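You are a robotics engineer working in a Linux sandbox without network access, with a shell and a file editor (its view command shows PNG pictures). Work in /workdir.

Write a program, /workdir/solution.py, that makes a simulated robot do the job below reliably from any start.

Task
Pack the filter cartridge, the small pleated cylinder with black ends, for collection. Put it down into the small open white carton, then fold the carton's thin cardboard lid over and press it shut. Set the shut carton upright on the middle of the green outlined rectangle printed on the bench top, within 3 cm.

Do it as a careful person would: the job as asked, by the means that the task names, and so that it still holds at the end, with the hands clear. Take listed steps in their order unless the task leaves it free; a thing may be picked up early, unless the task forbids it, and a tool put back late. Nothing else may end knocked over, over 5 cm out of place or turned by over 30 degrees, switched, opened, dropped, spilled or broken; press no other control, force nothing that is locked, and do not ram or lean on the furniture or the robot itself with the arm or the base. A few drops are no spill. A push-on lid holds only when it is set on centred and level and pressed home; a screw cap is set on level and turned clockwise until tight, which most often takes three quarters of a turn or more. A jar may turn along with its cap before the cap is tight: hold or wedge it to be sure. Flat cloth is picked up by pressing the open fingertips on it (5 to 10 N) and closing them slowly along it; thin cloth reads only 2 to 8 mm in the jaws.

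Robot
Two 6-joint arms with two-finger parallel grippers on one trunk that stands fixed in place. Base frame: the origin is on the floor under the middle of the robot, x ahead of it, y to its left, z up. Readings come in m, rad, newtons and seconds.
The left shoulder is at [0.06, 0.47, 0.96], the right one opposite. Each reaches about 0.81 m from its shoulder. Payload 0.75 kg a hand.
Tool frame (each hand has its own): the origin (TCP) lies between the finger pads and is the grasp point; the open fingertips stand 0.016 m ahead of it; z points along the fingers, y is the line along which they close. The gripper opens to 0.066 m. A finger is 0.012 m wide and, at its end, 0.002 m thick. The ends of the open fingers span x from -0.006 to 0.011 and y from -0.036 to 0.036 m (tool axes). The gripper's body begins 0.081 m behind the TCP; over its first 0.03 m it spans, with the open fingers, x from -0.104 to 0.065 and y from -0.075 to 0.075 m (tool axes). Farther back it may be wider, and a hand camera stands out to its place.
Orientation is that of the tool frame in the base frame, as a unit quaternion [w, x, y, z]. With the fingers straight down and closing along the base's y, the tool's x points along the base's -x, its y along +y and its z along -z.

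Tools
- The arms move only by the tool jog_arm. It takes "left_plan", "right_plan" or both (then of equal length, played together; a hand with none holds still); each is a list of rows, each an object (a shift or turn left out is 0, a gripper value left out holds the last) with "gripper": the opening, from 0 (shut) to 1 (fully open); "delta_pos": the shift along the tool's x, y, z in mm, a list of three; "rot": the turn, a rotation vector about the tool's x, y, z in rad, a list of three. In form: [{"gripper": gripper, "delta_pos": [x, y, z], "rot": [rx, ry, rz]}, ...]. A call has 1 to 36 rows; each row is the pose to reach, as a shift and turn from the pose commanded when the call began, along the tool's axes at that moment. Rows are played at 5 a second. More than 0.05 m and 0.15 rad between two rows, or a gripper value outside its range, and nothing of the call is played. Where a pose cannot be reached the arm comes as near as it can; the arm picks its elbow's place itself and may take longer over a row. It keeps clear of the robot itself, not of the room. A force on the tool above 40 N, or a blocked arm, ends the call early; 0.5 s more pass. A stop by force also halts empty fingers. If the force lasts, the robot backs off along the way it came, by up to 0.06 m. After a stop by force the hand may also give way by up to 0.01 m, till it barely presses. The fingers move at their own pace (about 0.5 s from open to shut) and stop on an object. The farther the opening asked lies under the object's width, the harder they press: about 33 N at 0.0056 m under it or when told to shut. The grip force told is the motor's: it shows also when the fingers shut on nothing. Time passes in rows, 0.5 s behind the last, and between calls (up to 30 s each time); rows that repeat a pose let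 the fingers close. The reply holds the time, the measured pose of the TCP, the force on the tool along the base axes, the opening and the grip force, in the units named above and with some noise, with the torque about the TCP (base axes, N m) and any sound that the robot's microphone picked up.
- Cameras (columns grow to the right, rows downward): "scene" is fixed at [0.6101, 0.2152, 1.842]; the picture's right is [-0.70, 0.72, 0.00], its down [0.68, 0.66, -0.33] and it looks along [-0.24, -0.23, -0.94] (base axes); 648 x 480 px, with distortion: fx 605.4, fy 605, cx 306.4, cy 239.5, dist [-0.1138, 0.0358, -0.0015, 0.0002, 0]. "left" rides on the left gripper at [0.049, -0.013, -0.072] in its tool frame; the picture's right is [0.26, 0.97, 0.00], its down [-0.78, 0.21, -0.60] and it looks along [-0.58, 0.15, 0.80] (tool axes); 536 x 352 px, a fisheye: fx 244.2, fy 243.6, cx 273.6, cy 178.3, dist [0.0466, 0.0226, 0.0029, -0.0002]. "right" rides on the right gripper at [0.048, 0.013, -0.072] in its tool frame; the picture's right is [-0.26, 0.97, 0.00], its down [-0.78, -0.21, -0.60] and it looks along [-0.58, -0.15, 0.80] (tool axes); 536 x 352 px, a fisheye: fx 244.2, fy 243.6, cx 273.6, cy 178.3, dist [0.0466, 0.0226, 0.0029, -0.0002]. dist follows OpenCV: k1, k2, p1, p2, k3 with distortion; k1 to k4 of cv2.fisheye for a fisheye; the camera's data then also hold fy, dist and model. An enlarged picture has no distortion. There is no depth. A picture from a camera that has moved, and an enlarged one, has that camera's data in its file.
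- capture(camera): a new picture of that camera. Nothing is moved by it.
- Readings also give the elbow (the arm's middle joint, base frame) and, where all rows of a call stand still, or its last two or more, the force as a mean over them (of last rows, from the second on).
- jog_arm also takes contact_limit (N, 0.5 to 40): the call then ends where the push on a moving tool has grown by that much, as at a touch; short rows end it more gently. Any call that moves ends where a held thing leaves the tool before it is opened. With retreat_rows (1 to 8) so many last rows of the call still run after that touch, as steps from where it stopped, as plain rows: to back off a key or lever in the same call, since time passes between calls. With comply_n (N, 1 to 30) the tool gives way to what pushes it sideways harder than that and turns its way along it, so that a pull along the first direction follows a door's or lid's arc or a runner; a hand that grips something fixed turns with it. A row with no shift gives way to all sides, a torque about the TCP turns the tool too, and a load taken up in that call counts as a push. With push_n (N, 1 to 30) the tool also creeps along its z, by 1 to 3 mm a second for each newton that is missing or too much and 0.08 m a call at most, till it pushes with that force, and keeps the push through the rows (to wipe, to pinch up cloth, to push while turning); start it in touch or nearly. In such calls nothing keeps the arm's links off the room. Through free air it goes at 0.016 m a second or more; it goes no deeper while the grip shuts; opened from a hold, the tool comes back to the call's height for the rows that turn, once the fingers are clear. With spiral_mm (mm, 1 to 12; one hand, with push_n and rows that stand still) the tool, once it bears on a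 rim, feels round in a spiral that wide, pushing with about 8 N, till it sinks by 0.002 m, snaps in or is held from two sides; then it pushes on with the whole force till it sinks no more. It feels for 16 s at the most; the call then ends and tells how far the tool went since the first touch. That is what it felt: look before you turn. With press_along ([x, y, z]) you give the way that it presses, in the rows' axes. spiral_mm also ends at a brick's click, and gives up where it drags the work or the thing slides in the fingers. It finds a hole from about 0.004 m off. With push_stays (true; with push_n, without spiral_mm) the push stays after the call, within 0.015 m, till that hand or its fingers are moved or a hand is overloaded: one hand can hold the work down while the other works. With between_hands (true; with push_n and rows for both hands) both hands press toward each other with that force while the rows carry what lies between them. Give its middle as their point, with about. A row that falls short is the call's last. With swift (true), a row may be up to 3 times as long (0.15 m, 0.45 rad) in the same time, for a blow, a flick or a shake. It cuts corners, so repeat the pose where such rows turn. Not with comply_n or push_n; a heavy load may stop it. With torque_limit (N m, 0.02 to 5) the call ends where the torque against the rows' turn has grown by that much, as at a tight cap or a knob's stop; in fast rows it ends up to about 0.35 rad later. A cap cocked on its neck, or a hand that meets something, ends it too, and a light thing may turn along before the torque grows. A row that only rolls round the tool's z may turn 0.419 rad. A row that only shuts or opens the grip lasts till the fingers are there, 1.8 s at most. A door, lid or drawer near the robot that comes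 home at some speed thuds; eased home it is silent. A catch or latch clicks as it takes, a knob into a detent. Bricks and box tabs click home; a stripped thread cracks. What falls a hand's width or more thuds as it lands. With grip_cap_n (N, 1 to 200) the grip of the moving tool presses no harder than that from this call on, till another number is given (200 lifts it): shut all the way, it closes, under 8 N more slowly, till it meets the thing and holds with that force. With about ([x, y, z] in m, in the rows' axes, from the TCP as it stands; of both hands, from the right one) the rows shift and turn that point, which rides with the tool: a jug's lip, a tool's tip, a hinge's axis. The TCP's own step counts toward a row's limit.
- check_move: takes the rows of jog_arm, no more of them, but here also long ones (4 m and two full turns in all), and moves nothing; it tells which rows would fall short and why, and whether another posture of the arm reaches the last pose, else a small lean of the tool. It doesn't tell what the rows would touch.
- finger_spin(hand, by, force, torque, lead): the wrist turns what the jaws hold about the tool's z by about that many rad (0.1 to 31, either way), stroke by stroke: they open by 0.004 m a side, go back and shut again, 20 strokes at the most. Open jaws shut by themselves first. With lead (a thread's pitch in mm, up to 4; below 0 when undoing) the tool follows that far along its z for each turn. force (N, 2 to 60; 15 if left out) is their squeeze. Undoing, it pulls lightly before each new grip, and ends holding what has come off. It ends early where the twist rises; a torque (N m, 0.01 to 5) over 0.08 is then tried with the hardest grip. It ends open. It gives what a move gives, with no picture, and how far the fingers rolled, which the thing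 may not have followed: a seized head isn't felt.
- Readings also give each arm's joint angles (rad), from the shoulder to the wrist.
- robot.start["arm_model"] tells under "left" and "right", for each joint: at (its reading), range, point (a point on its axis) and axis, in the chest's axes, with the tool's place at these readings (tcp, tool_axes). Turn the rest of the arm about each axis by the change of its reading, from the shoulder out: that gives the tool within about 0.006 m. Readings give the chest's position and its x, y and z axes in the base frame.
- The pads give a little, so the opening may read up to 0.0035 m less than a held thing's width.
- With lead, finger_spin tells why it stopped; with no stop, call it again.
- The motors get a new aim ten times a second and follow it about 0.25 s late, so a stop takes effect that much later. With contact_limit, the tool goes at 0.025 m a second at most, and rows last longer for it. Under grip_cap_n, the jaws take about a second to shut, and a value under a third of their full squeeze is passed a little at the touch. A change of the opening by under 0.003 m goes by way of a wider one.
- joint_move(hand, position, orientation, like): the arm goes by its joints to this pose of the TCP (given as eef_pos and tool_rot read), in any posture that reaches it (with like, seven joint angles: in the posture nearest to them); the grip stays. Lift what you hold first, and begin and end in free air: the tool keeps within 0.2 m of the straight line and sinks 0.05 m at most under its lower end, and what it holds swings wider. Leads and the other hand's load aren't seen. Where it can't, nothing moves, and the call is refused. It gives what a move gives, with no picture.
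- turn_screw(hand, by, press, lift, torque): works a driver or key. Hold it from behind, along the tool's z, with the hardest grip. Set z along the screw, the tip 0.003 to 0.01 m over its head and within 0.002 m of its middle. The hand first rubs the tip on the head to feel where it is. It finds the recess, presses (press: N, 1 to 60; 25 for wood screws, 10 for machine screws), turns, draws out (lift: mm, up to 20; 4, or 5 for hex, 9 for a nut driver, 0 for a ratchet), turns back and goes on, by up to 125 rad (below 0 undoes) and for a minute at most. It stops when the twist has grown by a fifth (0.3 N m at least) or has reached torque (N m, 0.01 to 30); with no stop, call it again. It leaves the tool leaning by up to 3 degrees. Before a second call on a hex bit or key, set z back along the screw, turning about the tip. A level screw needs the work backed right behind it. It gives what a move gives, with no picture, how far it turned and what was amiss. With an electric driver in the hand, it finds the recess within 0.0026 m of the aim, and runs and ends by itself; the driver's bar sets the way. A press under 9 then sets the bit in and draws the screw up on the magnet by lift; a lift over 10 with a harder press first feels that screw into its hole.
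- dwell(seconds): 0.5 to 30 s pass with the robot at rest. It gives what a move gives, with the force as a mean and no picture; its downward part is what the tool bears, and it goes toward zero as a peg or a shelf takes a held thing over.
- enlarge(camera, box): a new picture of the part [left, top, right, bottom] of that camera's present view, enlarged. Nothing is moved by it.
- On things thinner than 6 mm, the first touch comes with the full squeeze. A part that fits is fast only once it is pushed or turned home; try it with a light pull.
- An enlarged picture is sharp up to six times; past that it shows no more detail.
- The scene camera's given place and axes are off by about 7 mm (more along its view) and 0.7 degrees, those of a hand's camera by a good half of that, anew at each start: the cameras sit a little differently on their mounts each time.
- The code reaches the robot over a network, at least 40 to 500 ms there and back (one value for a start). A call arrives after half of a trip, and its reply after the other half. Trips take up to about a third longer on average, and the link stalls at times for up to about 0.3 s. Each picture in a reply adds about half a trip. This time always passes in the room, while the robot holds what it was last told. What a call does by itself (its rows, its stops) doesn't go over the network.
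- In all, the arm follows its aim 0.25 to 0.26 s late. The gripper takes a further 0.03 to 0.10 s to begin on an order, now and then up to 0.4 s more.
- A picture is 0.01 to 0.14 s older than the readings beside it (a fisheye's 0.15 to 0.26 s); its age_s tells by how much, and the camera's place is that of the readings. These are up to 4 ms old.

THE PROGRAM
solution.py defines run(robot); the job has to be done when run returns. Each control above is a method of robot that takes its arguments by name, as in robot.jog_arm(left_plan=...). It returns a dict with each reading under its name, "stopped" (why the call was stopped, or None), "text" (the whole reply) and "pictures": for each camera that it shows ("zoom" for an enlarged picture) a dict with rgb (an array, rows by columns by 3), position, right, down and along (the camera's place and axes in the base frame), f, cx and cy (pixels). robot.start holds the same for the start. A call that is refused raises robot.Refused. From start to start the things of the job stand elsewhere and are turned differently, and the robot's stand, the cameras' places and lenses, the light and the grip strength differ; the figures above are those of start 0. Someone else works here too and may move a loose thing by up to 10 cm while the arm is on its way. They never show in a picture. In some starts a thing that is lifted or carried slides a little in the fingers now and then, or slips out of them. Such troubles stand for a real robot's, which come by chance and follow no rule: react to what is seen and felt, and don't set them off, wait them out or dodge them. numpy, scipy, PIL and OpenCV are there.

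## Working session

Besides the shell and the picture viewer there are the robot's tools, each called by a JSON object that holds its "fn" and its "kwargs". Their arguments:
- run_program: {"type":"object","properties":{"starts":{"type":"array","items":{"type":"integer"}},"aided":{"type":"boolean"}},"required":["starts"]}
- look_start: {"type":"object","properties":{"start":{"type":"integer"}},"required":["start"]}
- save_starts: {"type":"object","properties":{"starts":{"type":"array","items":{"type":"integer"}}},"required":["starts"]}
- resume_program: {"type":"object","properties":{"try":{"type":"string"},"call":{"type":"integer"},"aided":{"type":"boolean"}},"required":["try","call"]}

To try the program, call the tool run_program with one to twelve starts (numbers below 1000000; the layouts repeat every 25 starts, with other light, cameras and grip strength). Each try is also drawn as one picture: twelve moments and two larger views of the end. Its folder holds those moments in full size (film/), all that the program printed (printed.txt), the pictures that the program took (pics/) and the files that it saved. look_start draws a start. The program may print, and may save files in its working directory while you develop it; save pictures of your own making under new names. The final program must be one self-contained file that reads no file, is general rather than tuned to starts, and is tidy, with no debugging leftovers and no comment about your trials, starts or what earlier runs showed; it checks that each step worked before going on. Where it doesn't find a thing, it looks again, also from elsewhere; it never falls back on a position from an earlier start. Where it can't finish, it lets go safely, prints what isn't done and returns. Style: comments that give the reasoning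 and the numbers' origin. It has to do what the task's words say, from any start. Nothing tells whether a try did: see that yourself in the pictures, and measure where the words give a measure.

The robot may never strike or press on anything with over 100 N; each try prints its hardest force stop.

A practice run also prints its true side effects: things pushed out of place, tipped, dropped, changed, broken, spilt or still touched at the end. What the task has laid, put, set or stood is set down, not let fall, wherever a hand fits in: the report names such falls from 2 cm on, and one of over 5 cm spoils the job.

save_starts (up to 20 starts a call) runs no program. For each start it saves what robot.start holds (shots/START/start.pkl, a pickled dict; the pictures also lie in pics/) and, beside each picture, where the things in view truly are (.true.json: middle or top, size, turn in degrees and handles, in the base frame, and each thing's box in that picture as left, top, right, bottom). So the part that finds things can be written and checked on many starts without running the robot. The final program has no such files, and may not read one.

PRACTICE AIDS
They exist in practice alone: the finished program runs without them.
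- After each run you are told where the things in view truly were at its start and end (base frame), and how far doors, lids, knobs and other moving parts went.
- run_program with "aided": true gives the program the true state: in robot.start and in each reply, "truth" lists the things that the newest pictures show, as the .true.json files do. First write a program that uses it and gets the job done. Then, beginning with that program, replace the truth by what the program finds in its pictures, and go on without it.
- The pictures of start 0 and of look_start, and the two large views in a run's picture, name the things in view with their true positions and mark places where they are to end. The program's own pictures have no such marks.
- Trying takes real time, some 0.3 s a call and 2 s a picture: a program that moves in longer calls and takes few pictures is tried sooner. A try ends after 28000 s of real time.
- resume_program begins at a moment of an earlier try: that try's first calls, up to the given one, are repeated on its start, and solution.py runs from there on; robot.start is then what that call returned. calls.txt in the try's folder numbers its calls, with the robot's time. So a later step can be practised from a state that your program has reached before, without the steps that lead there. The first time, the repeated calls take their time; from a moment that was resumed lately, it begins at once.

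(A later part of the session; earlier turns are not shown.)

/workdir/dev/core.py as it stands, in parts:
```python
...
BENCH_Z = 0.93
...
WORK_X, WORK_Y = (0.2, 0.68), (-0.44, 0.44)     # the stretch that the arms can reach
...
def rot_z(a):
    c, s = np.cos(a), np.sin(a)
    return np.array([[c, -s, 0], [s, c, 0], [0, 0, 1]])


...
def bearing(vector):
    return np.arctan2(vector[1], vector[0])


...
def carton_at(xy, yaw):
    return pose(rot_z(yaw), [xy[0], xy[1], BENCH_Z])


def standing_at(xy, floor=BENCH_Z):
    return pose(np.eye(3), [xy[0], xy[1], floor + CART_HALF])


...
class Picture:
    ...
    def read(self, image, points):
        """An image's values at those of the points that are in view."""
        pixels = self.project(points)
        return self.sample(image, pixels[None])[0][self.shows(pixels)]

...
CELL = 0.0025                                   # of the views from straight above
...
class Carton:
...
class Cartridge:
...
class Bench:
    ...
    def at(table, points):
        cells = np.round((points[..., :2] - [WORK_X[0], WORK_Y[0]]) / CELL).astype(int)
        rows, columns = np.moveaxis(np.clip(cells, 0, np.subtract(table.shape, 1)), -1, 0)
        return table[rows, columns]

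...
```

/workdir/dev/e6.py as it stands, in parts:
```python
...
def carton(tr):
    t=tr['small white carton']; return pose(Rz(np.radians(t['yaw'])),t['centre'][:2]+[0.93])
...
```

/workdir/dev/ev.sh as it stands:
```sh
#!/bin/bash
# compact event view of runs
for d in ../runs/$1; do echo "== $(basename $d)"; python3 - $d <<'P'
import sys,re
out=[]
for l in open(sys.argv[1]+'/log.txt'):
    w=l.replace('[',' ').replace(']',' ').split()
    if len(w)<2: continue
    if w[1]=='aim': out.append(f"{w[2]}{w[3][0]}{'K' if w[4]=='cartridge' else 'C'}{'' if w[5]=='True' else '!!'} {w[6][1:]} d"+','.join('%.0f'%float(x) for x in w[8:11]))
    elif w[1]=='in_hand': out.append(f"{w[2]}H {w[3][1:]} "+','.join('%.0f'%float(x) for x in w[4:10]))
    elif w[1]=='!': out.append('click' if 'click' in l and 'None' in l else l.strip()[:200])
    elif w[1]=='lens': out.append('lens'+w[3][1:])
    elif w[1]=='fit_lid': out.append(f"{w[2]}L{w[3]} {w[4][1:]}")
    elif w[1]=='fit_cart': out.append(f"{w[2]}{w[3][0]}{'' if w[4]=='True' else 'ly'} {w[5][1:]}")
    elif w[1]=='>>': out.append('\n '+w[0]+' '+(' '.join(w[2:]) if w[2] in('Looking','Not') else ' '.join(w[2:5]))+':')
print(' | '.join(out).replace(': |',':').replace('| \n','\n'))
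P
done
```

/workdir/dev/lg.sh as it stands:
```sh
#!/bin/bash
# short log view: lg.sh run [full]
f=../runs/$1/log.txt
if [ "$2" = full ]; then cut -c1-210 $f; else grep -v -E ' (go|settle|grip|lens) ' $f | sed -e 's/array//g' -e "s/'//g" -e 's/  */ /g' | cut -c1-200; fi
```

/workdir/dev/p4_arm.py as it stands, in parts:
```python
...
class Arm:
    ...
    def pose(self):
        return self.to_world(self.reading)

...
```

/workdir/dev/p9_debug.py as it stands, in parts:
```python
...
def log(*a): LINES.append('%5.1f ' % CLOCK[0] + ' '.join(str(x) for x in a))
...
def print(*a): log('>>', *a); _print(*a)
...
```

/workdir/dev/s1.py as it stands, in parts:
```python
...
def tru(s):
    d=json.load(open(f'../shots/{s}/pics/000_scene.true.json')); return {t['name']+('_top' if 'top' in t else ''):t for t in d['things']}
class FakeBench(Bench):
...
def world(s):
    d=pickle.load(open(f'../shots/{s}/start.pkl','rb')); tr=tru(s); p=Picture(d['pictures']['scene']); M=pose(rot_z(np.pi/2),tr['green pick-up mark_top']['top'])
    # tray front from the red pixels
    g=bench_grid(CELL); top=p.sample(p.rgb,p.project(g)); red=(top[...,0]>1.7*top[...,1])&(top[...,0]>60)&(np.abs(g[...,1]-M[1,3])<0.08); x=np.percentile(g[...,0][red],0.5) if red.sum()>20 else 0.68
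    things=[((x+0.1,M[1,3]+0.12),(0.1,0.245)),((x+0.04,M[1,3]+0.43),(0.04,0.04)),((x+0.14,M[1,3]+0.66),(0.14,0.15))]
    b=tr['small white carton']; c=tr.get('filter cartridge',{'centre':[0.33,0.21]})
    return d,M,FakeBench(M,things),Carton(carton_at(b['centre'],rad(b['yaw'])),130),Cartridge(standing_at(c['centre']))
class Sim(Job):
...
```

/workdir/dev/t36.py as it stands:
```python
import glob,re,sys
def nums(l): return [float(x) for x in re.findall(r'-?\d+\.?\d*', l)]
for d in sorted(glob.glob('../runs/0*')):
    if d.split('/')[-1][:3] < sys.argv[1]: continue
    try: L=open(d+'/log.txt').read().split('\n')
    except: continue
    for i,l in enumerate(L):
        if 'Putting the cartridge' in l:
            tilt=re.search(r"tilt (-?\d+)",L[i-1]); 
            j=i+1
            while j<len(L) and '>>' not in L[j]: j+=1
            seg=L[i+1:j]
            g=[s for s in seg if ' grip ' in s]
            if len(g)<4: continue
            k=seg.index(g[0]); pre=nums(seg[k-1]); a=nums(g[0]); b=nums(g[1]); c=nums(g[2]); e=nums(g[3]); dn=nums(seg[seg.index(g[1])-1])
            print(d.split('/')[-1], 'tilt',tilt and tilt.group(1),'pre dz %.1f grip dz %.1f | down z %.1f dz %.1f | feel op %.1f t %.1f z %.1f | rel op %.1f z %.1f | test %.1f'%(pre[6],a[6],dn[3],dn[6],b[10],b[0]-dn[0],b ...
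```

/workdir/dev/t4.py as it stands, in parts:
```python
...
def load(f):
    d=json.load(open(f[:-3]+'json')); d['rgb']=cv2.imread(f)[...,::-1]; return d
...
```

```bash
cd /workdir/dev; ./ev.sh '028*'; python t36.py 028; ./lg.sh 028_start175 full | cut -c1-140 | grep -v "fit_\|SURVEY"
```

```text
== 028_start149
lens.69 | 0rC .77 d-4,-4,-5 | 1L130 .69 | 2b .65 
 17.6 Moving the carton: lens.67 | 3lC .60 d-3,8,-10 | 4lC .54 d0,-1,0 | 5L130 .59 | 6b .65 
 70.3 Putting the cartridge: 7lK .81 d0,-1,1 | 8lK .74 d1,-0,1 | 9H .64 2,-2,-0,-0,0,0 | 10lC .65 d-1,4,-4 | 11H .61 2,-2,-1,-0,0,0 | 12lC .62 d-0,0,0 | 13L130 .56 | 14i .61 
 133.4 Folding the lid: 15rC .64 d1,4,3 | 16rC .63 d5,-1,4 | 17rC .64 d0,0,-0 | 18lC .52 d1,16,-15 | click | 19L0 .00 
 197.9 Setting the carton: 20L0 .69 
 213.6 Done: the shut:
== 028_start153
lens.65 | 0rC .77 d21,2,-2 | 1L130 .66 | 2b .50 | 3b .12 | 4b .00 | 5b .00 | 6bly .00 
 14.8 Moving the carton: 7rC .69 d1,-1,-4 | 8rC .68 d-5,3,-1 | 9rC .66 d-0,-0,-0 | 10L130 .53 | 11b .52 
 70.1 Putting the cartridge: lens.75 | 12lK .80 d2,-7,-2 | 13lK .70 d-1,1,1 | 14H .59 -1,-0,-1,-0,-0,0 | 15lC .75 d-4,-4,1 | 16H .60 -1,-0,-1,0,-0,-0 | 17lC .73 d-1,-0,-0 | 18L130 .56 | 19i .51 
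 121.7 Folding the lid: 20rC .66 d1,-2,-8 | 21rC .63 d-5,0,-1 | 22rC .63 d-0,0,0 | 23lC .57 d-13,-9,-2 | click | 24L0 .00 
 177.4 Setting the carton: 25L0 .63 
 191.2 Done: the shut:
== 028_start160
lens.71 | 0rC .87 d-0,-15,-1 | 1L130 .72 | 2b .73 
 14.9 Moving the carton: 3rC .56 d-1,-3,-10 | 4rC .59 d-10,7,2 | 5rC .65 d-0,0,0 | 6L130 .54 | 7b .72 
 71.5 Moving the cartridge: lens.74 | 8lK .63 d8,3,-6 | 9lK .58 d-3,-2,2 | 10lK .56 d-0,0,0 | 11L130 .53 | 12b .63 
 108.6 Moving the carton: 13rC .58 d2,-1,1 | 14rC .62 d-7,7,2 | 15rC .57 d0,0,-0 | 16L125 .60 | 17b .63 
 146.8 Putting the cartridge: 18lK .76 d4,8,0 | 19lK .68 d-1,-4,2 | 20lK .67 d0,-0,1 | 21H .66 0,-0,-1,-0,-0,1 | 22lC .68 d1,-4,-0 | 23H .65 0,-0,-0,-1,0,2 | 24lC .62 d-1,0,-1 | 25L125 .61 | 26i .63 
 200.2 Folding the lid: 27rC .59 d3,-2,-12 | 28rC .64 d-10,2,-0 | 29rC .61 d-0,0,-0 | 30lC .62 d2,-4,9 | click | 31L0 .00 
 254.4 Setting the carton: 32L0 .66 
 273.1 Done: the shut:
== 028_start166
lens.68 | 0rC .85 d-23,13,4 | 1L130 .55 | 2b .74 
 17.7 Moving the carton: lens.71 | 3lC .63 d11,6,-7 | 4lC .62 d2,-1,2 | 5L130 .56 | 6b .74 
 67.6 Putting the cartridge: 7lK .56 d14,6,-5 | 8lK .58 d-2,1,2 | 9H .53 1,1,-1,0,-1,-0 | 10lC .57 d1,-1,-1 | 11H .54 0,1,-2,0,-1,0 | 12lC .57 d0,-0,0 | 13L130 .57 | 14i .59 
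 128.0 Moving the carton: 15lC .60 d15,5,-2 | 16lC .59 d0,0,2 | 17L130 .59 | 18i .61 
 169.5 Folding the lid: 19rC .65 d-1,6,15 | 20rC .58 d15,-5,5 | 21rC .66 d0,-0,-0 | 22lC .51 d14,-1,10 | click | 23L0 .00 
 231.5 Setting the carton: 24L0 .65 
 248.9 Done: the shut:
== 028_start173
lens.64 | 0rC .84 d14,-20,-2 | 1L130 .65 | 2bly .11 | 3b .29 | 4b .07 | 5bly .12 | 6bly .12 | 7bly .10 | 8ily .15 | lens.66 | 9lC .51 d-21,-14,4 | 10b .61 
 38.4 Moving the carton: 11lC .66 d-11,-8,6 | 12lC .58 d-0,-0,1 | 13L130 .62 | 14b .71 
 68.1 Moving the carton: 15rC .66 d1,-8,-14 | 16rC!! .18 d18,12,0 
 82.9 Looking again: the right hand does not find the carton where it was.: 17L130 .61 | 18L130 .61 | 19b .70 
 88.7 Moving the carton: 20rC .66 d1,-8,-11 | 21rC .55 d-2,1,1 | 22L130 .61 | 23b .69 
 120.4 Moving the cartridge: 24lK .65 d-10,-11,2 | 25lK .57 d2,-0,2 | 26L130 .63 | 27b .70 
 149.1 Putting the cartridge: 28lK .74 d-13,-9,-2 | 29lK .67 d1,3,1 | 30lK .64 d0,0,1 | 31H .50 0,-0,-1,-0,4,2 | 32lC .58 d-1,1,4 | 33H .51 0,-0,-1,-0,4,2 | 34lC .61 d-0,-0,-0 | 35L130 .62 | 36i .63 
 198.5 Folding the lid: 37rC .65 d-1,-4,-14 | 38rC .58 d-10,5,2 | 39rC .57 d-1,2,1 | 40lC .58 d-21,-2,-2 | click | 41L0 .00 
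 247.6 Setting the carton: 42L0 .66 
 261.5 Done: the shut:
== 028_start175
lens.69 | 0rC .85 d1,3,2 | 1L130 .65 | 2b .59 
 12.8 Moving the carton: lens.68 | 3lC .59 d3,4,-4 | 4lC .59 d-1,-1,0 | 5L130 .68 | 6b .56 
 61.7 Putting the cartridge: 7lK .76 d6,7,-1 | 8lK .67 d-1,1,1 | 9H .59 0,-0,-1,0,-0,0 | 10lC .63 d-2,-3,0 | 11H .59 -0,-0,-1,0,0,1 | 12lC .68 d0,-0,0 | 13L130 .66 | 14i .49 
 105.8 Moving the carton: 15lC .64 d2,2,-5 | 16lC .59 d-0,1,1 | 17L130 .59 | 18i .59 
 137.7 Folding the lid: 19rC .65 d-4,3,-5 | 20rC .66 d7,-8,-1 | 21rC .72 d-0,0,-0 | 22lC .52 d-2,2,-8 | click | 23L0 .00 
 184.3 Setting the carton: 24L0 .62 
 199.5 Done: the shut:
028_start149 tilt -15 pre dz -0.5 grip dz -1.0 | down z 975.3 dz 1.0 | feel op 45.9 t 1.5 z 975.2 | rel op 40.9 z 975.5 | test 52.9
028_start153 tilt -15 pre dz -3.0 grip dz -4.1 | down z 972.5 dz 0.9 | feel op 45.6 t 1.4 z 972.6 | rel op 40.5 z 972.4 | test 52.5
028_start160 tilt -15 pre dz -0.0 grip dz -0.1 | down z 977.9 dz 2.2 | feel op 46.7 t 1.3 z 977.8 | rel op 41.6 z 977.7 | test 52.7
028_start166 tilt 20 pre dz -0.5 grip dz -0.7 | down z 978.3 dz 2.5 | feel op 43.7 t 2.5 z 976.5 | rel op 39.8 z 976.7 | test 52.9
028_start173 tilt -15 pre dz -0.6 grip dz -0.5 | down z 978.0 dz 1.7 | feel op 46.7 t 1.2 z 977.6 | rel op 41.8 z 977.9 | test 52.8
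028_start175 tilt -15 pre dz -2.0 grip dz -2.5 | down z 974.7 dz 1.5 | feel op 46.1 t 1.4 z 974.6 | rel op 41.0 z 974.7 | test 52.9
  7.8 lens right 0.69 [-3.  -0.9  3.2]
  7.8 aim 0 right rectangle True 0.85 d [1.4 2.9 1.7] shift [-7.7  5.9 -1.6] twist [-2.5 -1.8 -0.1]
 12.8 BEARINGS [ 513.5 -114.4  930. ] corr [ 7.7 -5.9  8.2]
 12.8 plan cartridge 95 24 0.5s None
 12.8 plan carton 16 491 0.3s ('left', 'w2', 'tilt 30', 'cost 0.2', 'to', array([500., 360.]), '-30', 'n', 25, 'h 16')
 12.8 >> Moving the carton with the left hand.
 32.3 lens left 0.68 [-2.   2.2  3.2]
 32.3 aim 3 left carton True 0.59 d [ 3.4  4.3 -4.1] shift [-3.5 -1.5  3.4] twist [-2.3  0.7  3.2]
 34.7 grip left at [ 442.7  123.3 1085.3] err [ 0.2  0.2 -0.2] F [ 7 -7  5] op 24.5 
 36.7 go left at [ 479.5   71.8 1018.1] err [ 0.3  0.2 -1.8] F [-16  14  -5] op 24.5 
 36.7 settle left at [ 479.5   71.8 1018.1] err [ 0.3  0.2 -1.8] F [-16  14  -5] op 24.5 
 37.8 aim 4 left carton True 0.59 d [-1.3 -0.9  0.2] shift [-2.2 -1.2  3.1] twist [-2.   0.8  3.5]
 40.2 go left at [478.4  71.1 985.8] err [-0.8 -0.5 -2. ] F [ 4 -3  7] op 24.5 
 40.2 settle left at [478.4  71.1 985.8] err [-0.8 -0.5 -2. ] F [ 4 -3  7] op 24.5 
 41.8 grip left at [478.7  70.9 986.2] err [-0.5 -0.7 -1.6] F [ 5 -4  2] op 1.8 
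 52.0 go left at [ 478.   338.3 1002.8] err [-0.5  0.2  0.6] F [-14   2  -5] op 1.8 
 52.0 settle left at [ 478.   338.3 1002.8] err [-0.5  0.2  0.6] F [-14   2  -5] op 1.8 
 53.6 go left at [479.3 338.8 985.2] err [0.8 0.7 3. ] F [ 4  0 12] op 2.2 
 55.0 grip left at [478.8 339.7 984.7] err [0.3 1.6 2.5] F [2 2 1] op 23.8 
 56.4 go left at [ 479.2  338.4 1015. ] err [0.7 0.3 0.8] F [ 1  0 -9] op 23.8 
 61.7 grip left at [ 298.   470.  1164.1] err [-2.   0.   4.1] F [2 2 4] op 65.9 
 61.7 plan cartridge 131 24 2.7s ('left', 'w36', 'tilt -15', 'cost 0.1', 'to', array([500.2, 363.8]), '30', 'n', 16, 'h 16')
 61.7 >> Putting the cartridge in with the left hand.
 70.9 aim 7 left cartridge True 0.76 d [ 6.5  6.7 -1.2] shift [-6.4 -1.4  2.1] twist [-2.  0. -0.]
 73.3 go left at [ 492.1  202.9 1008.1] err [-0.5 -0.8 -2.1] F [ 3 -4  6] op 65.9 
 73.3 settle left at [ 492.1  202.9 1008.1] err [-0.5 -0.8 -2.1] F [ 3 -4  6] op 65.9 
 74.4 aim 8 left cartridge True 0.67 d [-0.8  0.6  0.7] shift [-5.6 -1.7  1.4] twist [-2.3  0.   0. ]
 76.8 go left at [492.5 204.3 972.2] err [-0.   0.6 -2. ] F [ 4 -2  6] op 65.9 
 76.8 settle left at [492.5 204.3 972.2] err [-0.   0.6 -2. ] F [ 4 -2  6] op 65.9 
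 78.7 grip left at [492.6 204.2 971.7] err [ 0.1  0.5 -2.5] F [-6  5  0] op 32.4 
 84.5 go left at [ 499.   362.3 1048.9] err [ 0.5  0.5 -2.8] F [20 -9  6] op 32.4 
 85.6 settle left at [ 498.8  362.9 1050.9] err [ 0.3  1.1 -0.8] F [-2  0 -9] op 32.4 
 86.7 in_hand 9 0.59 [ 0.1 -0.3 -0.8] [ 0.3 -0.   0.1]
 86.7 aim 10 left carton True 0.63 d [-1.6 -2.9  0.5] shift [-4.8  1.2  0.9] twist [-2.4 -0.3  2.6]
 88.4 go left at [ 498.8  361.  1043.1] err [ 0.1 -0.8 -1. ] F [19 -7  6] op 32.4 
 88.4 settle left at [ 498.8  361.  1043.1] err [ 0.1 -0.8 -1. ] F [19 -7  6] op 32.4 
 89.4 in_hand 11 0.59 [-0.2 -0.5 -0.8] [0.1 0.  0.6]
 89.4 aim 12 left carton True 0.68 d [ 0.2 -0.1  0.1] shift [-5.   1.3  0.8] twist [-2.3 -0.4  2.6]
 91.1 go left at [ 498.7  360.7 1042.9] err [-0.4 -1.2 -1.3] F [-10   4  -6] op 32.4 
 94.1 go left at [499.3 361.4 974.7] err [ 0.2 -0.5  1.5] F [ 4 -2 14] op 32.4 
 95.5 grip left at [500.1 361.5 974.6] err [ 1.  -0.4  1.4] F [-9  3 -4] op 46.1 
 96.9 grip left at [500.2 361.5 974.7] err [ 1.1 -0.4  1.5] F [-4  1 -1] op 41.0 
 99.1 go left at [ 499.6  360.6 1031.7] err [ 0.5 -1.3 -1.5] F [ 0  1 -8] op 41.0 
100.5 grip left at [ 499.8  361.1 1032.1] err [ 0.7 -0.8 -1.1] F [ 8 -3  3] op 52.9 
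105.8 grip left at [ 297.1  469.7 1163. ] err [-2.9 -0.3  3. ] F [-4  1 -7] op 65.9 
105.8 plan carton 42 106 0.0s ('left', 'w2', 'tilt 15', 'cost 0.3', 'to', array([500., 120.]), '30', 'n', 18, 'h 16')
105.8 >> Moving the carton with the left hand.
113.1 aim 15 left carton True 0.64 d [ 1.6  1.6 -5.3] shift [-4.6  2.2  3.8] twist [-1.6 -0.1  3. ]
115.1 grip left at [ 476.6  418.6 1103.2] err [ 0.2 -0.7  3.2] F [11  0  9] op 24.1 
117.1 go left at [ 466.3  391.  1018.8] err [ 1.6  1.8 -2.7] F [20 -1  4] op 24.1 
117.1 settle left at [ 466.3  391.  1018.8] err [ 1.6  1.8 -2.7] F [20 -1  4] op 24.1 
118.1 aim 16 left carton True 0.59 d [-0.   0.8  1. ] shift [-4.8  1.1  2.8] twist [-1.5 -0.1  3.4]
120.5 go left at [465.9 390.5 988.4] err [ 1.3  1.3 -1. ] F [ 3 -2  6] op 24.1 
120.5 settle left at [465.9 390.5 988.4] err [ 1.3  1.3 -1. ] F [ 3 -2  6] op 24.1 
121.9 grip left at [465.6 390.3 988.1] err [ 1.   1.1 -1.3] F [-3  1  0] op 1.8 
128.5 go left at [ 459.9  103.7 1001.4] err [ 0.4  0.7 -2.7] F [-18  16  -8] op 1.8 
128.5 settle left at [ 459.9  103.7 1001.4] err [ 0.4  0.7 -2.7] F [-18  16  -8] op 1.8 
129.9 go left at [460.3 102.7 986.6] err [ 0.8 -0.3  2.5] F [ 9 -8 18] op 2.2 
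131.3 grip left at [459.1 102.7 986.3] err [-0.4 -0.3  2.2] F [-16  13  -6] op 24.1 
132.9 go left at [ 460.2  103.2 1014.3] err [ 0.7  0.2 -1.8] F [-18  16  -8] op 24.1 
137.7 grip left at [ 298.5  470.2 1161.9] err [-1.5  0.2  1.9] F [0 1 1] op 65.5 
137.7 >> Folding the lid over.
144.3 aim 19 right carton True 0.65 d [-4.1  2.7 -5.4] shift [-1.7  1.6  3.7] twist [-1.7 -2.2  0.1]
147.4 go right at [439.   80.3 970.5] err [-2.4 -0.5 -4. ] F [2 4 6] op 65.9 
149.8 settle right at [441.5  81.8 975.3] err [0.1 1.  0.8] F [ 0  2 -3] op 65.9 
150.8 aim 20 right carton True 0.66 d [ 6.8 -7.6 -0.7] shift [-7.   6.7  5.1] twist [-1.8 -1.8  2.4]
152.2 go right at [440.9  83.  974.7] err [-0.5  2.1  0.2] F [ -5 -11   2] op 65.9 
155.8 settle right at [441.5  81.5 972.6] err [ 0.1  0.6 -1.9] F [ 2  7 -3] op 65.9 
156.8 aim 21 right carton True 0.72 d [-0.4  0.3 -0.3] shift [-7.1  7.   5.1] twist [-1.7 -2.   1.8]
159.2 go right at [471.4  96.6 968.2] err [ 1.3 -0.5 -0.3] F [-12 -22   0] op 65.9 
159.2 settle right at [471.4  96.6 968.2] err [ 1.3 -0.5 -0.3] F [-12 -22   0] op 65.9 
160.6 grip right at [471.   96.6 968.6] err [ 0.9 -0.5  0.1] F [ -5 -14  -1] op 58.3 
165.3 aim 22 left carton True 0.52 d [-2.2  1.5 -7.5] shift [-1.7  1.2  3.5] twist [-2.   1.   2.6]
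167.8 grip left at [ 445.3  261.2 1077.2] err [-1.3  1.  -2.6] F [-7  2 -7] op 0.0 
169.4 go left at [ 454.   218.6 1033.2] err [ 0.2  1.7 -0.7] F [3 1 6] op 0.0 
169.4 settle left at [ 454.   218.6 1033.2] err [ 0.2  1.7 -0.7] F [3 1 6] op 0.0 
175.1   ! jog_arm None ['heard: click']
175.1 go left at [ 515.5  111.8 1010.6] err [2.  0.5 4.3] F [11 -4 15] op 0.0 click
176.2 go left at [ 516.5  107.8 1010.3] err [ 3.  -3.5 16. ] F [14 -6 19] op 0.0 click
177.8 go left at [ 514.6  110.5 1040.3] err [ 1.1 -0.8 -1. ] F [-5  2 -8] op 0.0 click
184.3 grip left at [ 298.1  470.5 1162.8] err [-1.9  0.5  2.8] F [-1 -2 -2] op 65.5 click
184.3 plan carton 1 24 0.0s ('right', 'w60', 'tilt 58', 'cost 0.6', 'to', array([ 513.5, -114.4]), '0', 'n', 17, 'h 16')
184.3 >> Setting the carton on the rectangle.
190.6 go right at [ 477.  -115.4  982.8] err [ 0.6 -0.2 -1.8] F [ 9 12 -4] op 58.3 
190.6 settle right at [ 477.  -115.4  982.8] err [ 0.6 -0.2 -1.8] F [ 9 12 -4] op 58.3 
192.2 go right at [ 477.6 -117.1  965.8] err [ 1.2 -1.9  1.2] F [1 3 7] op 58.3 
193.7 grip right at [ 476.8 -116.9  964.7] err [ 0.4 -1.7  0.1] F [ 0  0 -2] op 65.9 
195.3 go right at [ 444.1 -114.6  970.3] err [ 0.7  0.4 -0.3] F [10 14 -4] op 65.9 
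199.5 >> Done: the shut carton stands 7 mm from the rectangle's middle.
```

```bash
cd /workdir/dev; cat s1.py; python - <<'E'
import json,glob,numpy as np
for s in range(25):
    T=json.load(open(glob.glob(f'../shots/{s}/pics/*scene.true.json')[0]))
    if s==0: print(type(T), T[0] if isinstance(T,list) else list(T)[:5])
E
```

```text
# offline planner simulation
import sys,pickle,json,time,glob
exec(open('core.py').read())
np.set_printoptions(linewidth=200,suppress=True,precision=2)
def tru(s):
    d=json.load(open(f'../shots/{s}/pics/000_scene.true.json')); return {t['name']+('_top' if 'top' in t else ''):t for t in d['things']}
class FakeBench(Bench):
    def __init__(s,mark,things):
        g=bench_grid(CELL); s.to_edge=np.min(g[...,:2]-(mark[:2,3]-[0.082,0.1065]),axis=2); t=np.zeros(g.shape[:2],np.uint8)
        for c,h in things: t|=np.all(np.abs(g[...,:2]-c)<h,axis=2)
        s.to_things=CELL*cv2.distanceTransform(1-t,cv2.DIST_L2,5)
def world(s):
    d=pickle.load(open(f'../shots/{s}/start.pkl','rb')); tr=tru(s); p=Picture(d['pictures']['scene']); M=pose(rot_z(np.pi/2),tr['green pick-up mark_top']['top'])
    # tray front from the red pixels
    g=bench_grid(CELL); top=p.sample(p.rgb,p.project(g)); red=(top[...,0]>1.7*top[...,1])&(top[...,0]>60)&(np.abs(g[...,1]-M[1,3])<0.08); x=np.percentile(g[...,0][red],0.5) if red.sum()>20 else 0.68
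    things=[((x+0.1,M[1,3]+0.12),(0.1,0.245)),((x+0.04,M[1,3]+0.43),(0.04,0.04)),((x+0.14,M[1,3]+0.66),(0.14,0.15))]
    b=tr['small white carton']; c=tr.get('filter cartridge',{'centre':[0.33,0.21]})
    return d,M,FakeBench(M,things),Carton(carton_at(b['centre'],rad(b['yaw'])),130),Cartridge(standing_at(c['centre']))
class Sim(Job):
    def __init__(s,bench,mark,carton,cart):
        s.bench,s.mark,s.carton,s.cartridge=bench,mark,carton,cart; s.packed=s.shut=s.delivered=s.bold=False; s.log=[]; s.tried=[]; s.failed=[]; s.unsuited=[]
    def d(s,h,route,goal,T): return '%s w%.0f t%.0f c%.1f n%d h%.0f ->(%.2f,%.2f,%.0f)'%(h.hand[0],h.width*1e3,np.degrees(np.arcsin(-h.pose[2,0])),h.cost,len(route),(route[0]-T)[2,3]*1e3,*goal[:2,3],np.degrees(wrap(bearing(goal[:3,1])-np.pi/2)))
    def move(s,thing,plan):
        if plan is None: return False
        s.log.append(thing.name[:5].upper()+' '+s.d(*plan,thing.pose)); goal=shifted(plan[2],[*s.rng.normal(0,0.003,2),0])
        if thing.name=='carton':
            s.carton=Carton(goal@pose(rot_z(s.rng.normal(0,0.03)),0),thing.lid)
            if s.packed: s.cartridge=Cartridge(standing_at(goal[:2,3],BENCH_Z+FLOOR))
            if s.shut and s.off_centre()<0.02: s.delivered=True
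        else: s.cartridge=Cartridge(standing_at(goal[:2,3]) if lean(goal)<0.7 else goal)
        return True
    def insert(s,*plan): s.log.append('IN '+s.d(*plan,s.cartridge.pose)[:-17]); s.packed=True; s.unsuited=[]; s.cartridge=Cartridge(plan[2]); return True
    def close(s):
        plan=s.plan_fold(s.carton)
        if plan is None: return Job.close(s)
        s.shut=True; s.carton=Carton(s.carton.pose,0); p=s.plan(s.carton,[plan[0]],s.on_mark(),0,None); s.log.append('FOLD c%.1f %.1f '%(plan[0].cost,strain('left',plan[1]).max())+('deliver %.0f n%d'%(np.degrees(bearing(p[2][:3,0])),len(p[1])) if p else 'NO-DELIVER')); s.delivered=p is not None; return True
def one(a):
    s,mode=a; d,M,B,C,K=world(s%25); rng=np.random.default_rng(s)
    def ok(xy,r): return B.at(B.to_edge,xy)>r-0.025 and B.at(B.to_things,xy)>r
    for _ in range(999):
        C2,K2=C,K; v=rng.uniform(0.03,0.1)*rot_z(rng.uniform(0,7))[:2,0]
        if mode=='carton': C2=Carton(carton_at(C.pose[:2,3]+v,rng.uniform(0,7)),130)
        if mode=='cart': K2=Cartridge(standing_at(K.pose[:2,3]+v))
        if mode=='lying': K2=Cartridge(lying_at((K.pose[:2,3]+C.pose[:2,3])/2+v,rng.uniform(0,7)))
        if mode=='' or (C2 is C or ok(C2.pose[:2,3],0.05)) and ok(K2.pose[:2,3],0.025) and box_distance(apply(inverse(C2.pose),K2.points),*C2.body).min()>0.005: break
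    J=Sim(B,M,C2,K2); J.rng=rng; t=time.time()
    if mode=='shut': J.packed=J.shut=True; J.carton=Carton(carton_at(C.pose[:2,3],rng.uniform(0,7)),0); J.cartridge=Cartridge(standing_at(C.pose[:2,3],BENCH_Z+FLOOR))
    if mode=='packed': J.packed=True; J.carton=Carton(carton_at(C.pose[:2,3],rng.uniform(0,7)),130); J.cartridge=Cartridge(standing_at(C.pose[:2,3],BENCH_Z+FLOOR))
    head='%d (%.2f,%.2f,%.0f) k(%.2f,%.2f) '%(s,*J.carton.pose[:2,3],np.degrees(bearing(J.carton.pose[:3,0])),*K2.pose[:2,3])
    for i in range(10):
        if J.delivered: break
        ok=(J.deliver if J.shut else J.close if J.packed else J.pack)()
        if not ok and J.bold: J.log.append('STUCK'); break
        J.bold=not ok
        if J.bold: J.log.append('bold')
    return head+' | '.join(J.log)+' %.0fs'%(time.time()-t),J.delivered,len(J.log)
if __name__=='__main__':
    from multiprocessing import Pool
    cv2.setNumThreads(1)
    R=Pool(2).map(one,[(s,sys.argv[2] if len(sys.argv)>2 else '') for s in eval(sys.argv[1])],1)
    lim=int(sys.argv[3]) if len(sys.argv)>3 else 0
    for o,ok,n in R:
        if not ok or n>lim: print(o)
    print(sum(r[1] for r in R),len(R),np.bincount([r[2] for r in R]))
<class 'dict'> ['time_s', 'things']
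```

```bash
cd /workdir/dev; cat > t37.py <<'E'
exec(open('s1.py').read().split("def one")[0])
for s in range(25):
    d,M,B,C,K=world(s); tr=tru(s)
    m=M[:2,3]; x=np.argmax(B.to_things[:,int((m[1]-WORK_Y[0])/CELL)]<1e-6)*CELL+WORK_X[0]
    print(s,'mark',m,'tray dx %.3f'%(x-m[0]),'carton',C.pose[:2,3],'rel',C.pose[:2,3]-m,'%4.0f'%np.degrees(bearing(C.pose[:3,0])),'cart',K.pose[:2,3],'rel',K.pose[:2,3]-m,'k-c',K.pose[:2,3]-C.pose[:2,3],'%.3f'%np.linalg.norm(K.pose[:2,3]-C.pose[:2,3]))
E
OMP_NUM_THREADS=1 python t37.py
```

```text
0 mark [ 0.52 -0.12] tray dx 0.130 carton [0.51 0.08] rel [-0.01  0.2 ]  -58 cart [0.5 0.2] rel [-0.02  0.32] k-c [-0.01  0.12] 0.125
1 mark [ 0.36 -0.17] tray dx 0.118 carton [0.3  0.05] rel [-0.07  0.21]  -74 cart [0.39 0.15] rel [0.03 0.31] k-c [0.1 0.1] 0.139
2 mark [ 0.47 -0.17] tray dx 0.165 carton [ 0.43 -0.  ] rel [-0.04  0.16]  -57 cart [0.38 0.24] rel [-0.08  0.41] k-c [-0.04  0.24] 0.248
3 mark [ 0.41 -0.01] tray dx 0.212 carton [0.52 0.08] rel [0.1 0.1]   60 cart [0.55 0.32] rel [0.14 0.34] k-c [0.04 0.24] 0.239
4 mark [ 0.36 -0.21] tray dx 0.123 carton [0.31 0.03] rel [-0.06  0.24]  -96 cart [0.4  0.16] rel [0.04 0.38] k-c [0.1  0.14] 0.166
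5 mark [ 0.41 -0.12] tray dx 0.135 carton [0.34 0.14] rel [-0.08  0.26]  -30 cart [0.35 0.31] rel [-0.06  0.42] k-c [0.01 0.17] 0.170
6 mark [ 0.36 -0.17] tray dx 0.157 carton [0.35 0.11] rel [-0.01  0.28] -167 cart [0.41 0.2 ] rel [0.04 0.36] k-c [0.05 0.09] 0.103
7 mark [ 0.36 -0.17] tray dx 0.170 carton [0.38 0.12] rel [0.02 0.29]  -24 cart [0.36 0.23] rel [-0.    0.39] k-c [-0.02  0.11] 0.109
8 mark [ 0.36 -0.17] tray dx 0.203 carton [0.41 0.13] rel [0.05 0.29]   89 cart [0.27 0.06] rel [-0.09  0.22] k-c [-0.14 -0.07] 0.160
9 mark [ 0.41 -0.21] tray dx 0.100 carton [ 0.37 -0.06] rel [-0.05  0.16] -111 cart [0.4  0.18] rel [-0.02  0.39] k-c [0.03 0.23] 0.237
10 mark [ 0.52 -0.21] tray dx -0.315 carton [ 0.45 -0.06] rel [-0.07  0.16]   62 cart [0.45 0.16] rel [-0.06  0.38] k-c [0.01 0.22] 0.220
11 mark [ 0.36 -0.17] tray dx 0.170 carton [0.45 0.15] rel [0.09 0.32]   89 cart [0.31 0.24] rel [-0.06  0.41] k-c [-0.15  0.09] 0.173
12 mark [ 0.41 -0.12] tray dx 0.168 carton [0.49 0.19] rel [0.08 0.3 ]   -3 cart [0.33 0.17] rel [-0.08  0.28] k-c [-0.16 -0.02] 0.160
13 mark [ 0.47 -0.17] tray dx 0.090 carton [0.42 0.06] rel [-0.05  0.22]  -22 cart [0.46 0.14] rel [-0.01  0.31] k-c [0.04 0.09] 0.099
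14 mark [ 0.36 -0.21] tray dx 0.167 carton [ 0.35 -0.03] rel [-0.01  0.19]   98 cart [0.32 0.22] rel [-0.04  0.43] k-c [-0.03  0.24] 0.246
15 mark [ 0.36 -0.07] tray dx 0.173 carton [ 0.45 -0.  ] rel [0.09 0.06] -118 cart [0.36 0.26] rel [-0.01  0.33] k-c [-0.1   0.26] 0.281
16 mark [ 0.41 -0.12] tray dx 0.125 carton [0.47 0.03] rel [0.05 0.15] -171 cart [0.4  0.13] rel [-0.02  0.25] k-c [-0.07  0.1 ] 0.121
17 mark [ 0.36 -0.17] tray dx 0.118 carton [0.42 0.13] rel [0.05 0.3 ] -113 cart [0.33 0.21] rel [-0.04  0.37] k-c [-0.09  0.07] 0.118
18 mark [ 0.36 -0.27] tray dx 0.123 carton [ 0.32 -0.07] rel [-0.04  0.2 ]   81 cart [0.29 0.18] rel [-0.07  0.44] k-c [-0.03  0.24] 0.244
19 mark [ 0.41 -0.21] tray dx 0.135 carton [0.45 0.11] rel [0.04 0.33]  -18 cart [0.35 0.21] rel [-0.07  0.43] k-c [-0.11  0.1 ] 0.149
20 mark [ 0.47 -0.17] tray dx 0.100 carton [ 0.48 -0.01] rel [0.01 0.15] -130 cart [0.4  0.12] rel [-0.07  0.29] k-c [-0.08  0.13] 0.155
21 mark [ 0.36 -0.17] tray dx 0.170 carton [0.42 0.08] rel [0.05 0.24]  119 cart [0.28 0.02] rel [-0.08  0.18] k-c [-0.14 -0.06] 0.150
22 mark [ 0.41 -0.12] tray dx 0.178 carton [ 0.38 -0.05] rel [-0.03  0.07] -135 cart [0.33 0.22] rel [-0.08  0.34] k-c [-0.05  0.27] 0.277
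23 mark [ 0.36 -0.17] tray dx 0.113 carton [0.3  0.07] rel [-0.07  0.24]   -5 cart [0.33 0.15] rel [-0.04  0.31] k-c [0.03 0.07] 0.079
24 mark [ 0.41 -0.12] tray dx 0.107 carton [ 0.35 -0.01] rel [-0.06  0.1 ] -175 cart [0.34 0.2 ] rel [-0.07  0.31] k-c [-0.01  0.21] 0.210
```

```bash
cd /workdir/dev; cat > s2.py <<'E'
# offline planner simulation on made-up layouts
exec(open('s1.py').read().split("def one")[0])
def one(s):
    rng=np.random.default_rng(s)
    m=np.array([rng.choice([0.365,0.415,0.465,0.515],p=[.4,.3,.18,.12]),rng.choice([-0.265,-0.215,-0.165,-0.115,-0.065,-0.015],p=[.08,.2,.3,.26,.1,.06])])
    M=pose(rot_z(np.pi/2),[*m,BENCH_Z]); x=m[0]+rng.uniform(0.09,0.21)
    B=FakeBench(M,[((x+0.1,m[1]+0.12),(0.1,0.245)),((x+0.04,m[1]+0.43),(0.04,0.04)),((x+0.14,m[1]+0.66),(0.14,0.15))])
    def ok(xy,r): return B.at(B.to_edge,xy)>-0.002+r*0.3 and B.at(B.to_things,xy)>r
    while True:
        c=m+rng.uniform([-0.08,0.05],[0.1,0.33]); k=m+rng.uniform([-0.09,0.17],[0.14,0.45])
        C=Carton(carton_at(c,rng.uniform(0,7)),130); K=Cartridge(standing_at(k))
        if ok(c,0.06) and B.at(B.to_edge,k)>-0.01 and B.at(B.to_things,k)>0.035 and np.linalg.norm(c-k)>0.078 and c[0]<0.54 and k[0]<0.56 and abs(c[1]-0.05)<0.15 and k[1]>0.0: break
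    J=Sim(B,M,C,K); J.rng=rng; t=time.time()
    head='%d m(%.2f,%.2f) x%.2f (%.2f,%.2f,%.0f) k(%.2f,%.2f) '%(s,*m,x,*J.carton.pose[:2,3],np.degrees(bearing(J.carton.pose[:3,0])),*K.pose[:2,3])
    for i in range(14):
        if J.delivered: break
        ok=(J.deliver if J.shut else J.close if J.packed else J.pack)()
        if not ok and J.bold: J.log.append('STUCK'); break
        J.bold=not ok
        if J.bold: J.log.append('bold')
    return head+' | '.join(J.log)+' %.0fs'%(time.time()-t),J.delivered,len(J.log)
if __name__=='__main__':
    from multiprocessing import Pool
    cv2.setNumThreads(1)
    R=Pool(2).map(one,eval(sys.argv[1]),1)
    lim=int(sys.argv[2]) if len(sys.argv)>2 else 0
    for o,ok,n in R:
        if not ok or n>lim: print('' if ok else 'FAIL',o)
    print(sum(r[1] for r in R),len(R),np.bincount([r[2] for r in R]))
E
export OMP_NUM_THREADS=1 OPENBLAS_NUM_THREADS=1; time python s2.py "range(200)" 6
```

```text
 21 m(0.47,-0.12) x0.64 (0.42,0.17,74) k(0.54,0.12) CARTO l w2 t0 c0.2 n11 h16 ->(0.46,0.26,135) | CARTO l w2 t0 c0.1 n7 h16 ->(0.46,0.32,135) | CARTR l w36 t-45 c0.2 n10 h16 ->(0.44,0.16,0) | CARTO l w2 t0 c0.1 n8 h16 ->(0.46,0.32,90) | IN l w36 t0 c0.0 n16 h16 | CARTO l w2 t15 c0.3 n17 h16 ->(0.46,0.08,90) | FOLD c0.4 0.0 deliver 75 n15 15s
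FAIL 79 m(0.52,-0.27) x0.72 (0.45,-0.04,45) k(0.54,0.08) CARTR l w36 t-45 c0.2 n21 h16 ->(0.48,0.38,45) | CARTO r w2 t45 c0.3 n8 h16 ->(0.50,0.00,45) | CARTR l w36 t0 c0.0 n7 h16 ->(0.48,0.32,0) | CARTR l w36 t0 c0.0 n8 h16 ->(0.48,0.38,15) | CARTR l w36 t0 c0.0 n7 h16 ->(0.48,0.32,0) | CARTR l w36 t0 c0.0 n7 h16 ->(0.48,0.38,0) | CARTR l w36 t0 c0.0 n8 h16 ->(0.48,0.32,-15) | CARTR l w36 t0 c0.0 n8 h16 ->(0.48,0.38,15) | CARTR l w36 t0 c0.0 n8 h16 ->(0.48,0.32,-15) | CARTR l w36 t0 c0.0 n8 h16 ->(0.48,0.38,15) | CARTR l w36 t0 c0.0 n8 h16 ->(0.48,0.32,-15) | CARTR l w36 t0 c0.0 n7 h16 ->(0.48,0.38,0) | CARTR l w36 t0 c0.0 n8 h16 ->(0.48,0.32,-15) | CARTR l w36 t0 c0.0 n8 h16 ->(0.48,0.38,15) 57s
FAIL 82 m(0.52,-0.07) x0.63 (0.45,0.01,55) k(0.54,0.32) CARTO r w2 t-45 c0.9 n7 h16 ->(0.50,0.04,60) | CARTR l w36 t-8 c0.0 n9 h16 ->(0.48,0.38,0) | CARTR l w36 t0 c0.0 n7 h16 ->(0.48,0.32,0) | CARTR l w36 t0 c0.0 n7 h16 ->(0.48,0.38,0) | CARTR l w36 t0 c0.0 n9 h16 ->(0.48,0.30,-15) | CARTR l w36 t0 c0.0 n8 h16 ->(0.48,0.36,0) | CARTR l w36 t0 c0.0 n8 h16 ->(0.48,0.42,15) | CARTR l w36 t0 c0.0 n8 h16 ->(0.48,0.36,-15) | CARTR l w36 t0 c0.0 n8 h16 ->(0.48,0.42,15) | CARTR l w36 t0 c0.0 n8 h16 ->(0.48,0.36,-15) | CARTR l w36 t0 c0.0 n8 h16 ->(0.48,0.42,15) | CARTR l w36 t0 c0.0 n8 h16 ->(0.48,0.36,-15) | CARTR l w36 t0 c0.0 n8 h16 ->(0.48,0.42,15) | CARTR l w36 t0 c0.0 n8 h16 ->(0.48,0.36,-15) 39s
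 101 m(0.52,-0.17) x0.70 (0.48,-0.09,-80) k(0.45,0.07) CARTO r w60 t58 c0.4 n15 h16 ->(0.56,0.08,-120) | CARTO l w2 t30 c0.9 n11 h16 ->(0.52,0.20,-120) | IN l w36 t20 c0.1 n16 h16 | CARTO l w2 t30 c0.3 n13 h16 ->(0.50,0.06,-180) | CARTO l w60 t58 c0.4 n8 h16 ->(0.50,0.00,165) | CARTO l w60 t58 c0.4 n14 h16 ->(0.52,-0.06,90) | FOLD c0.4 0.3 deliver 90 n10 4s
 110 m(0.52,-0.17) x0.69 (0.45,0.01,26) k(0.55,0.08) CARTR l w36 t-45 c0.9 n21 h16 ->(0.48,0.38,45) | CARTO r w60 t58 c0.4 n14 h16 ->(0.50,0.10,75) | CARTO l w2 t15 c0.6 n8 h16 ->(0.50,0.16,45) | CARTR l w36 t0 c0.0 n7 h16 ->(0.48,0.32,0) | CARTO l w2 t15 c0.4 n7 h16 ->(0.50,0.14,75) | IN l w36 t-15 c0.1 n19 h16  | FOLD c1.1 0.0 deliver 60 n20 16s
 118 m(0.52,-0.07) x0.64 (0.47,0.13,12) k(0.43,0.29) CARTO l w2 t15 c0.3 n10 h16 ->(0.50,0.14,75) | CARTO l w2 t15 c0.3 n7 h16 ->(0.50,0.16,45) | CARTR l w36 t10 c0.0 n10 h16 ->(0.48,0.38,15) | CARTO l w2 t15 c0.3 n7 h16 ->(0.50,0.14,75) | IN l w36 t-15 c0.6 n21 h16  | FOLD c1.4 0.0 NO-DELIVER | CARTO l w60 t58 c0.4 n16 h16 ->(0.52,-0.07,105) 14s
 134 m(0.52,-0.17) x0.67 (0.47,-0.02,-133) k(0.51,0.27) CARTO r w2 t45 c0.3 n7 h16 ->(0.50,-0.04,-165) | CARTO r w60 t58 c0.4 n13 h16 ->(0.50,0.12,-135) | IN l w36 t20 c0.1 n15 h16  | CARTO r w60 t58 c0.7 n12 h16 ->(0.50,0.00,-180) | bold | CARTO l w2 t45 c0.9 n12 h16 ->(0.50,0.06,90) | FOLD c0.5 0.0 deliver 75 n16 5s
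198 200 [  0   0  11 109  49  18   6   5   0   0   0   0   0   0   2]
real	8m56.021s
user	17m41.464s
sys	0m0.797s
```

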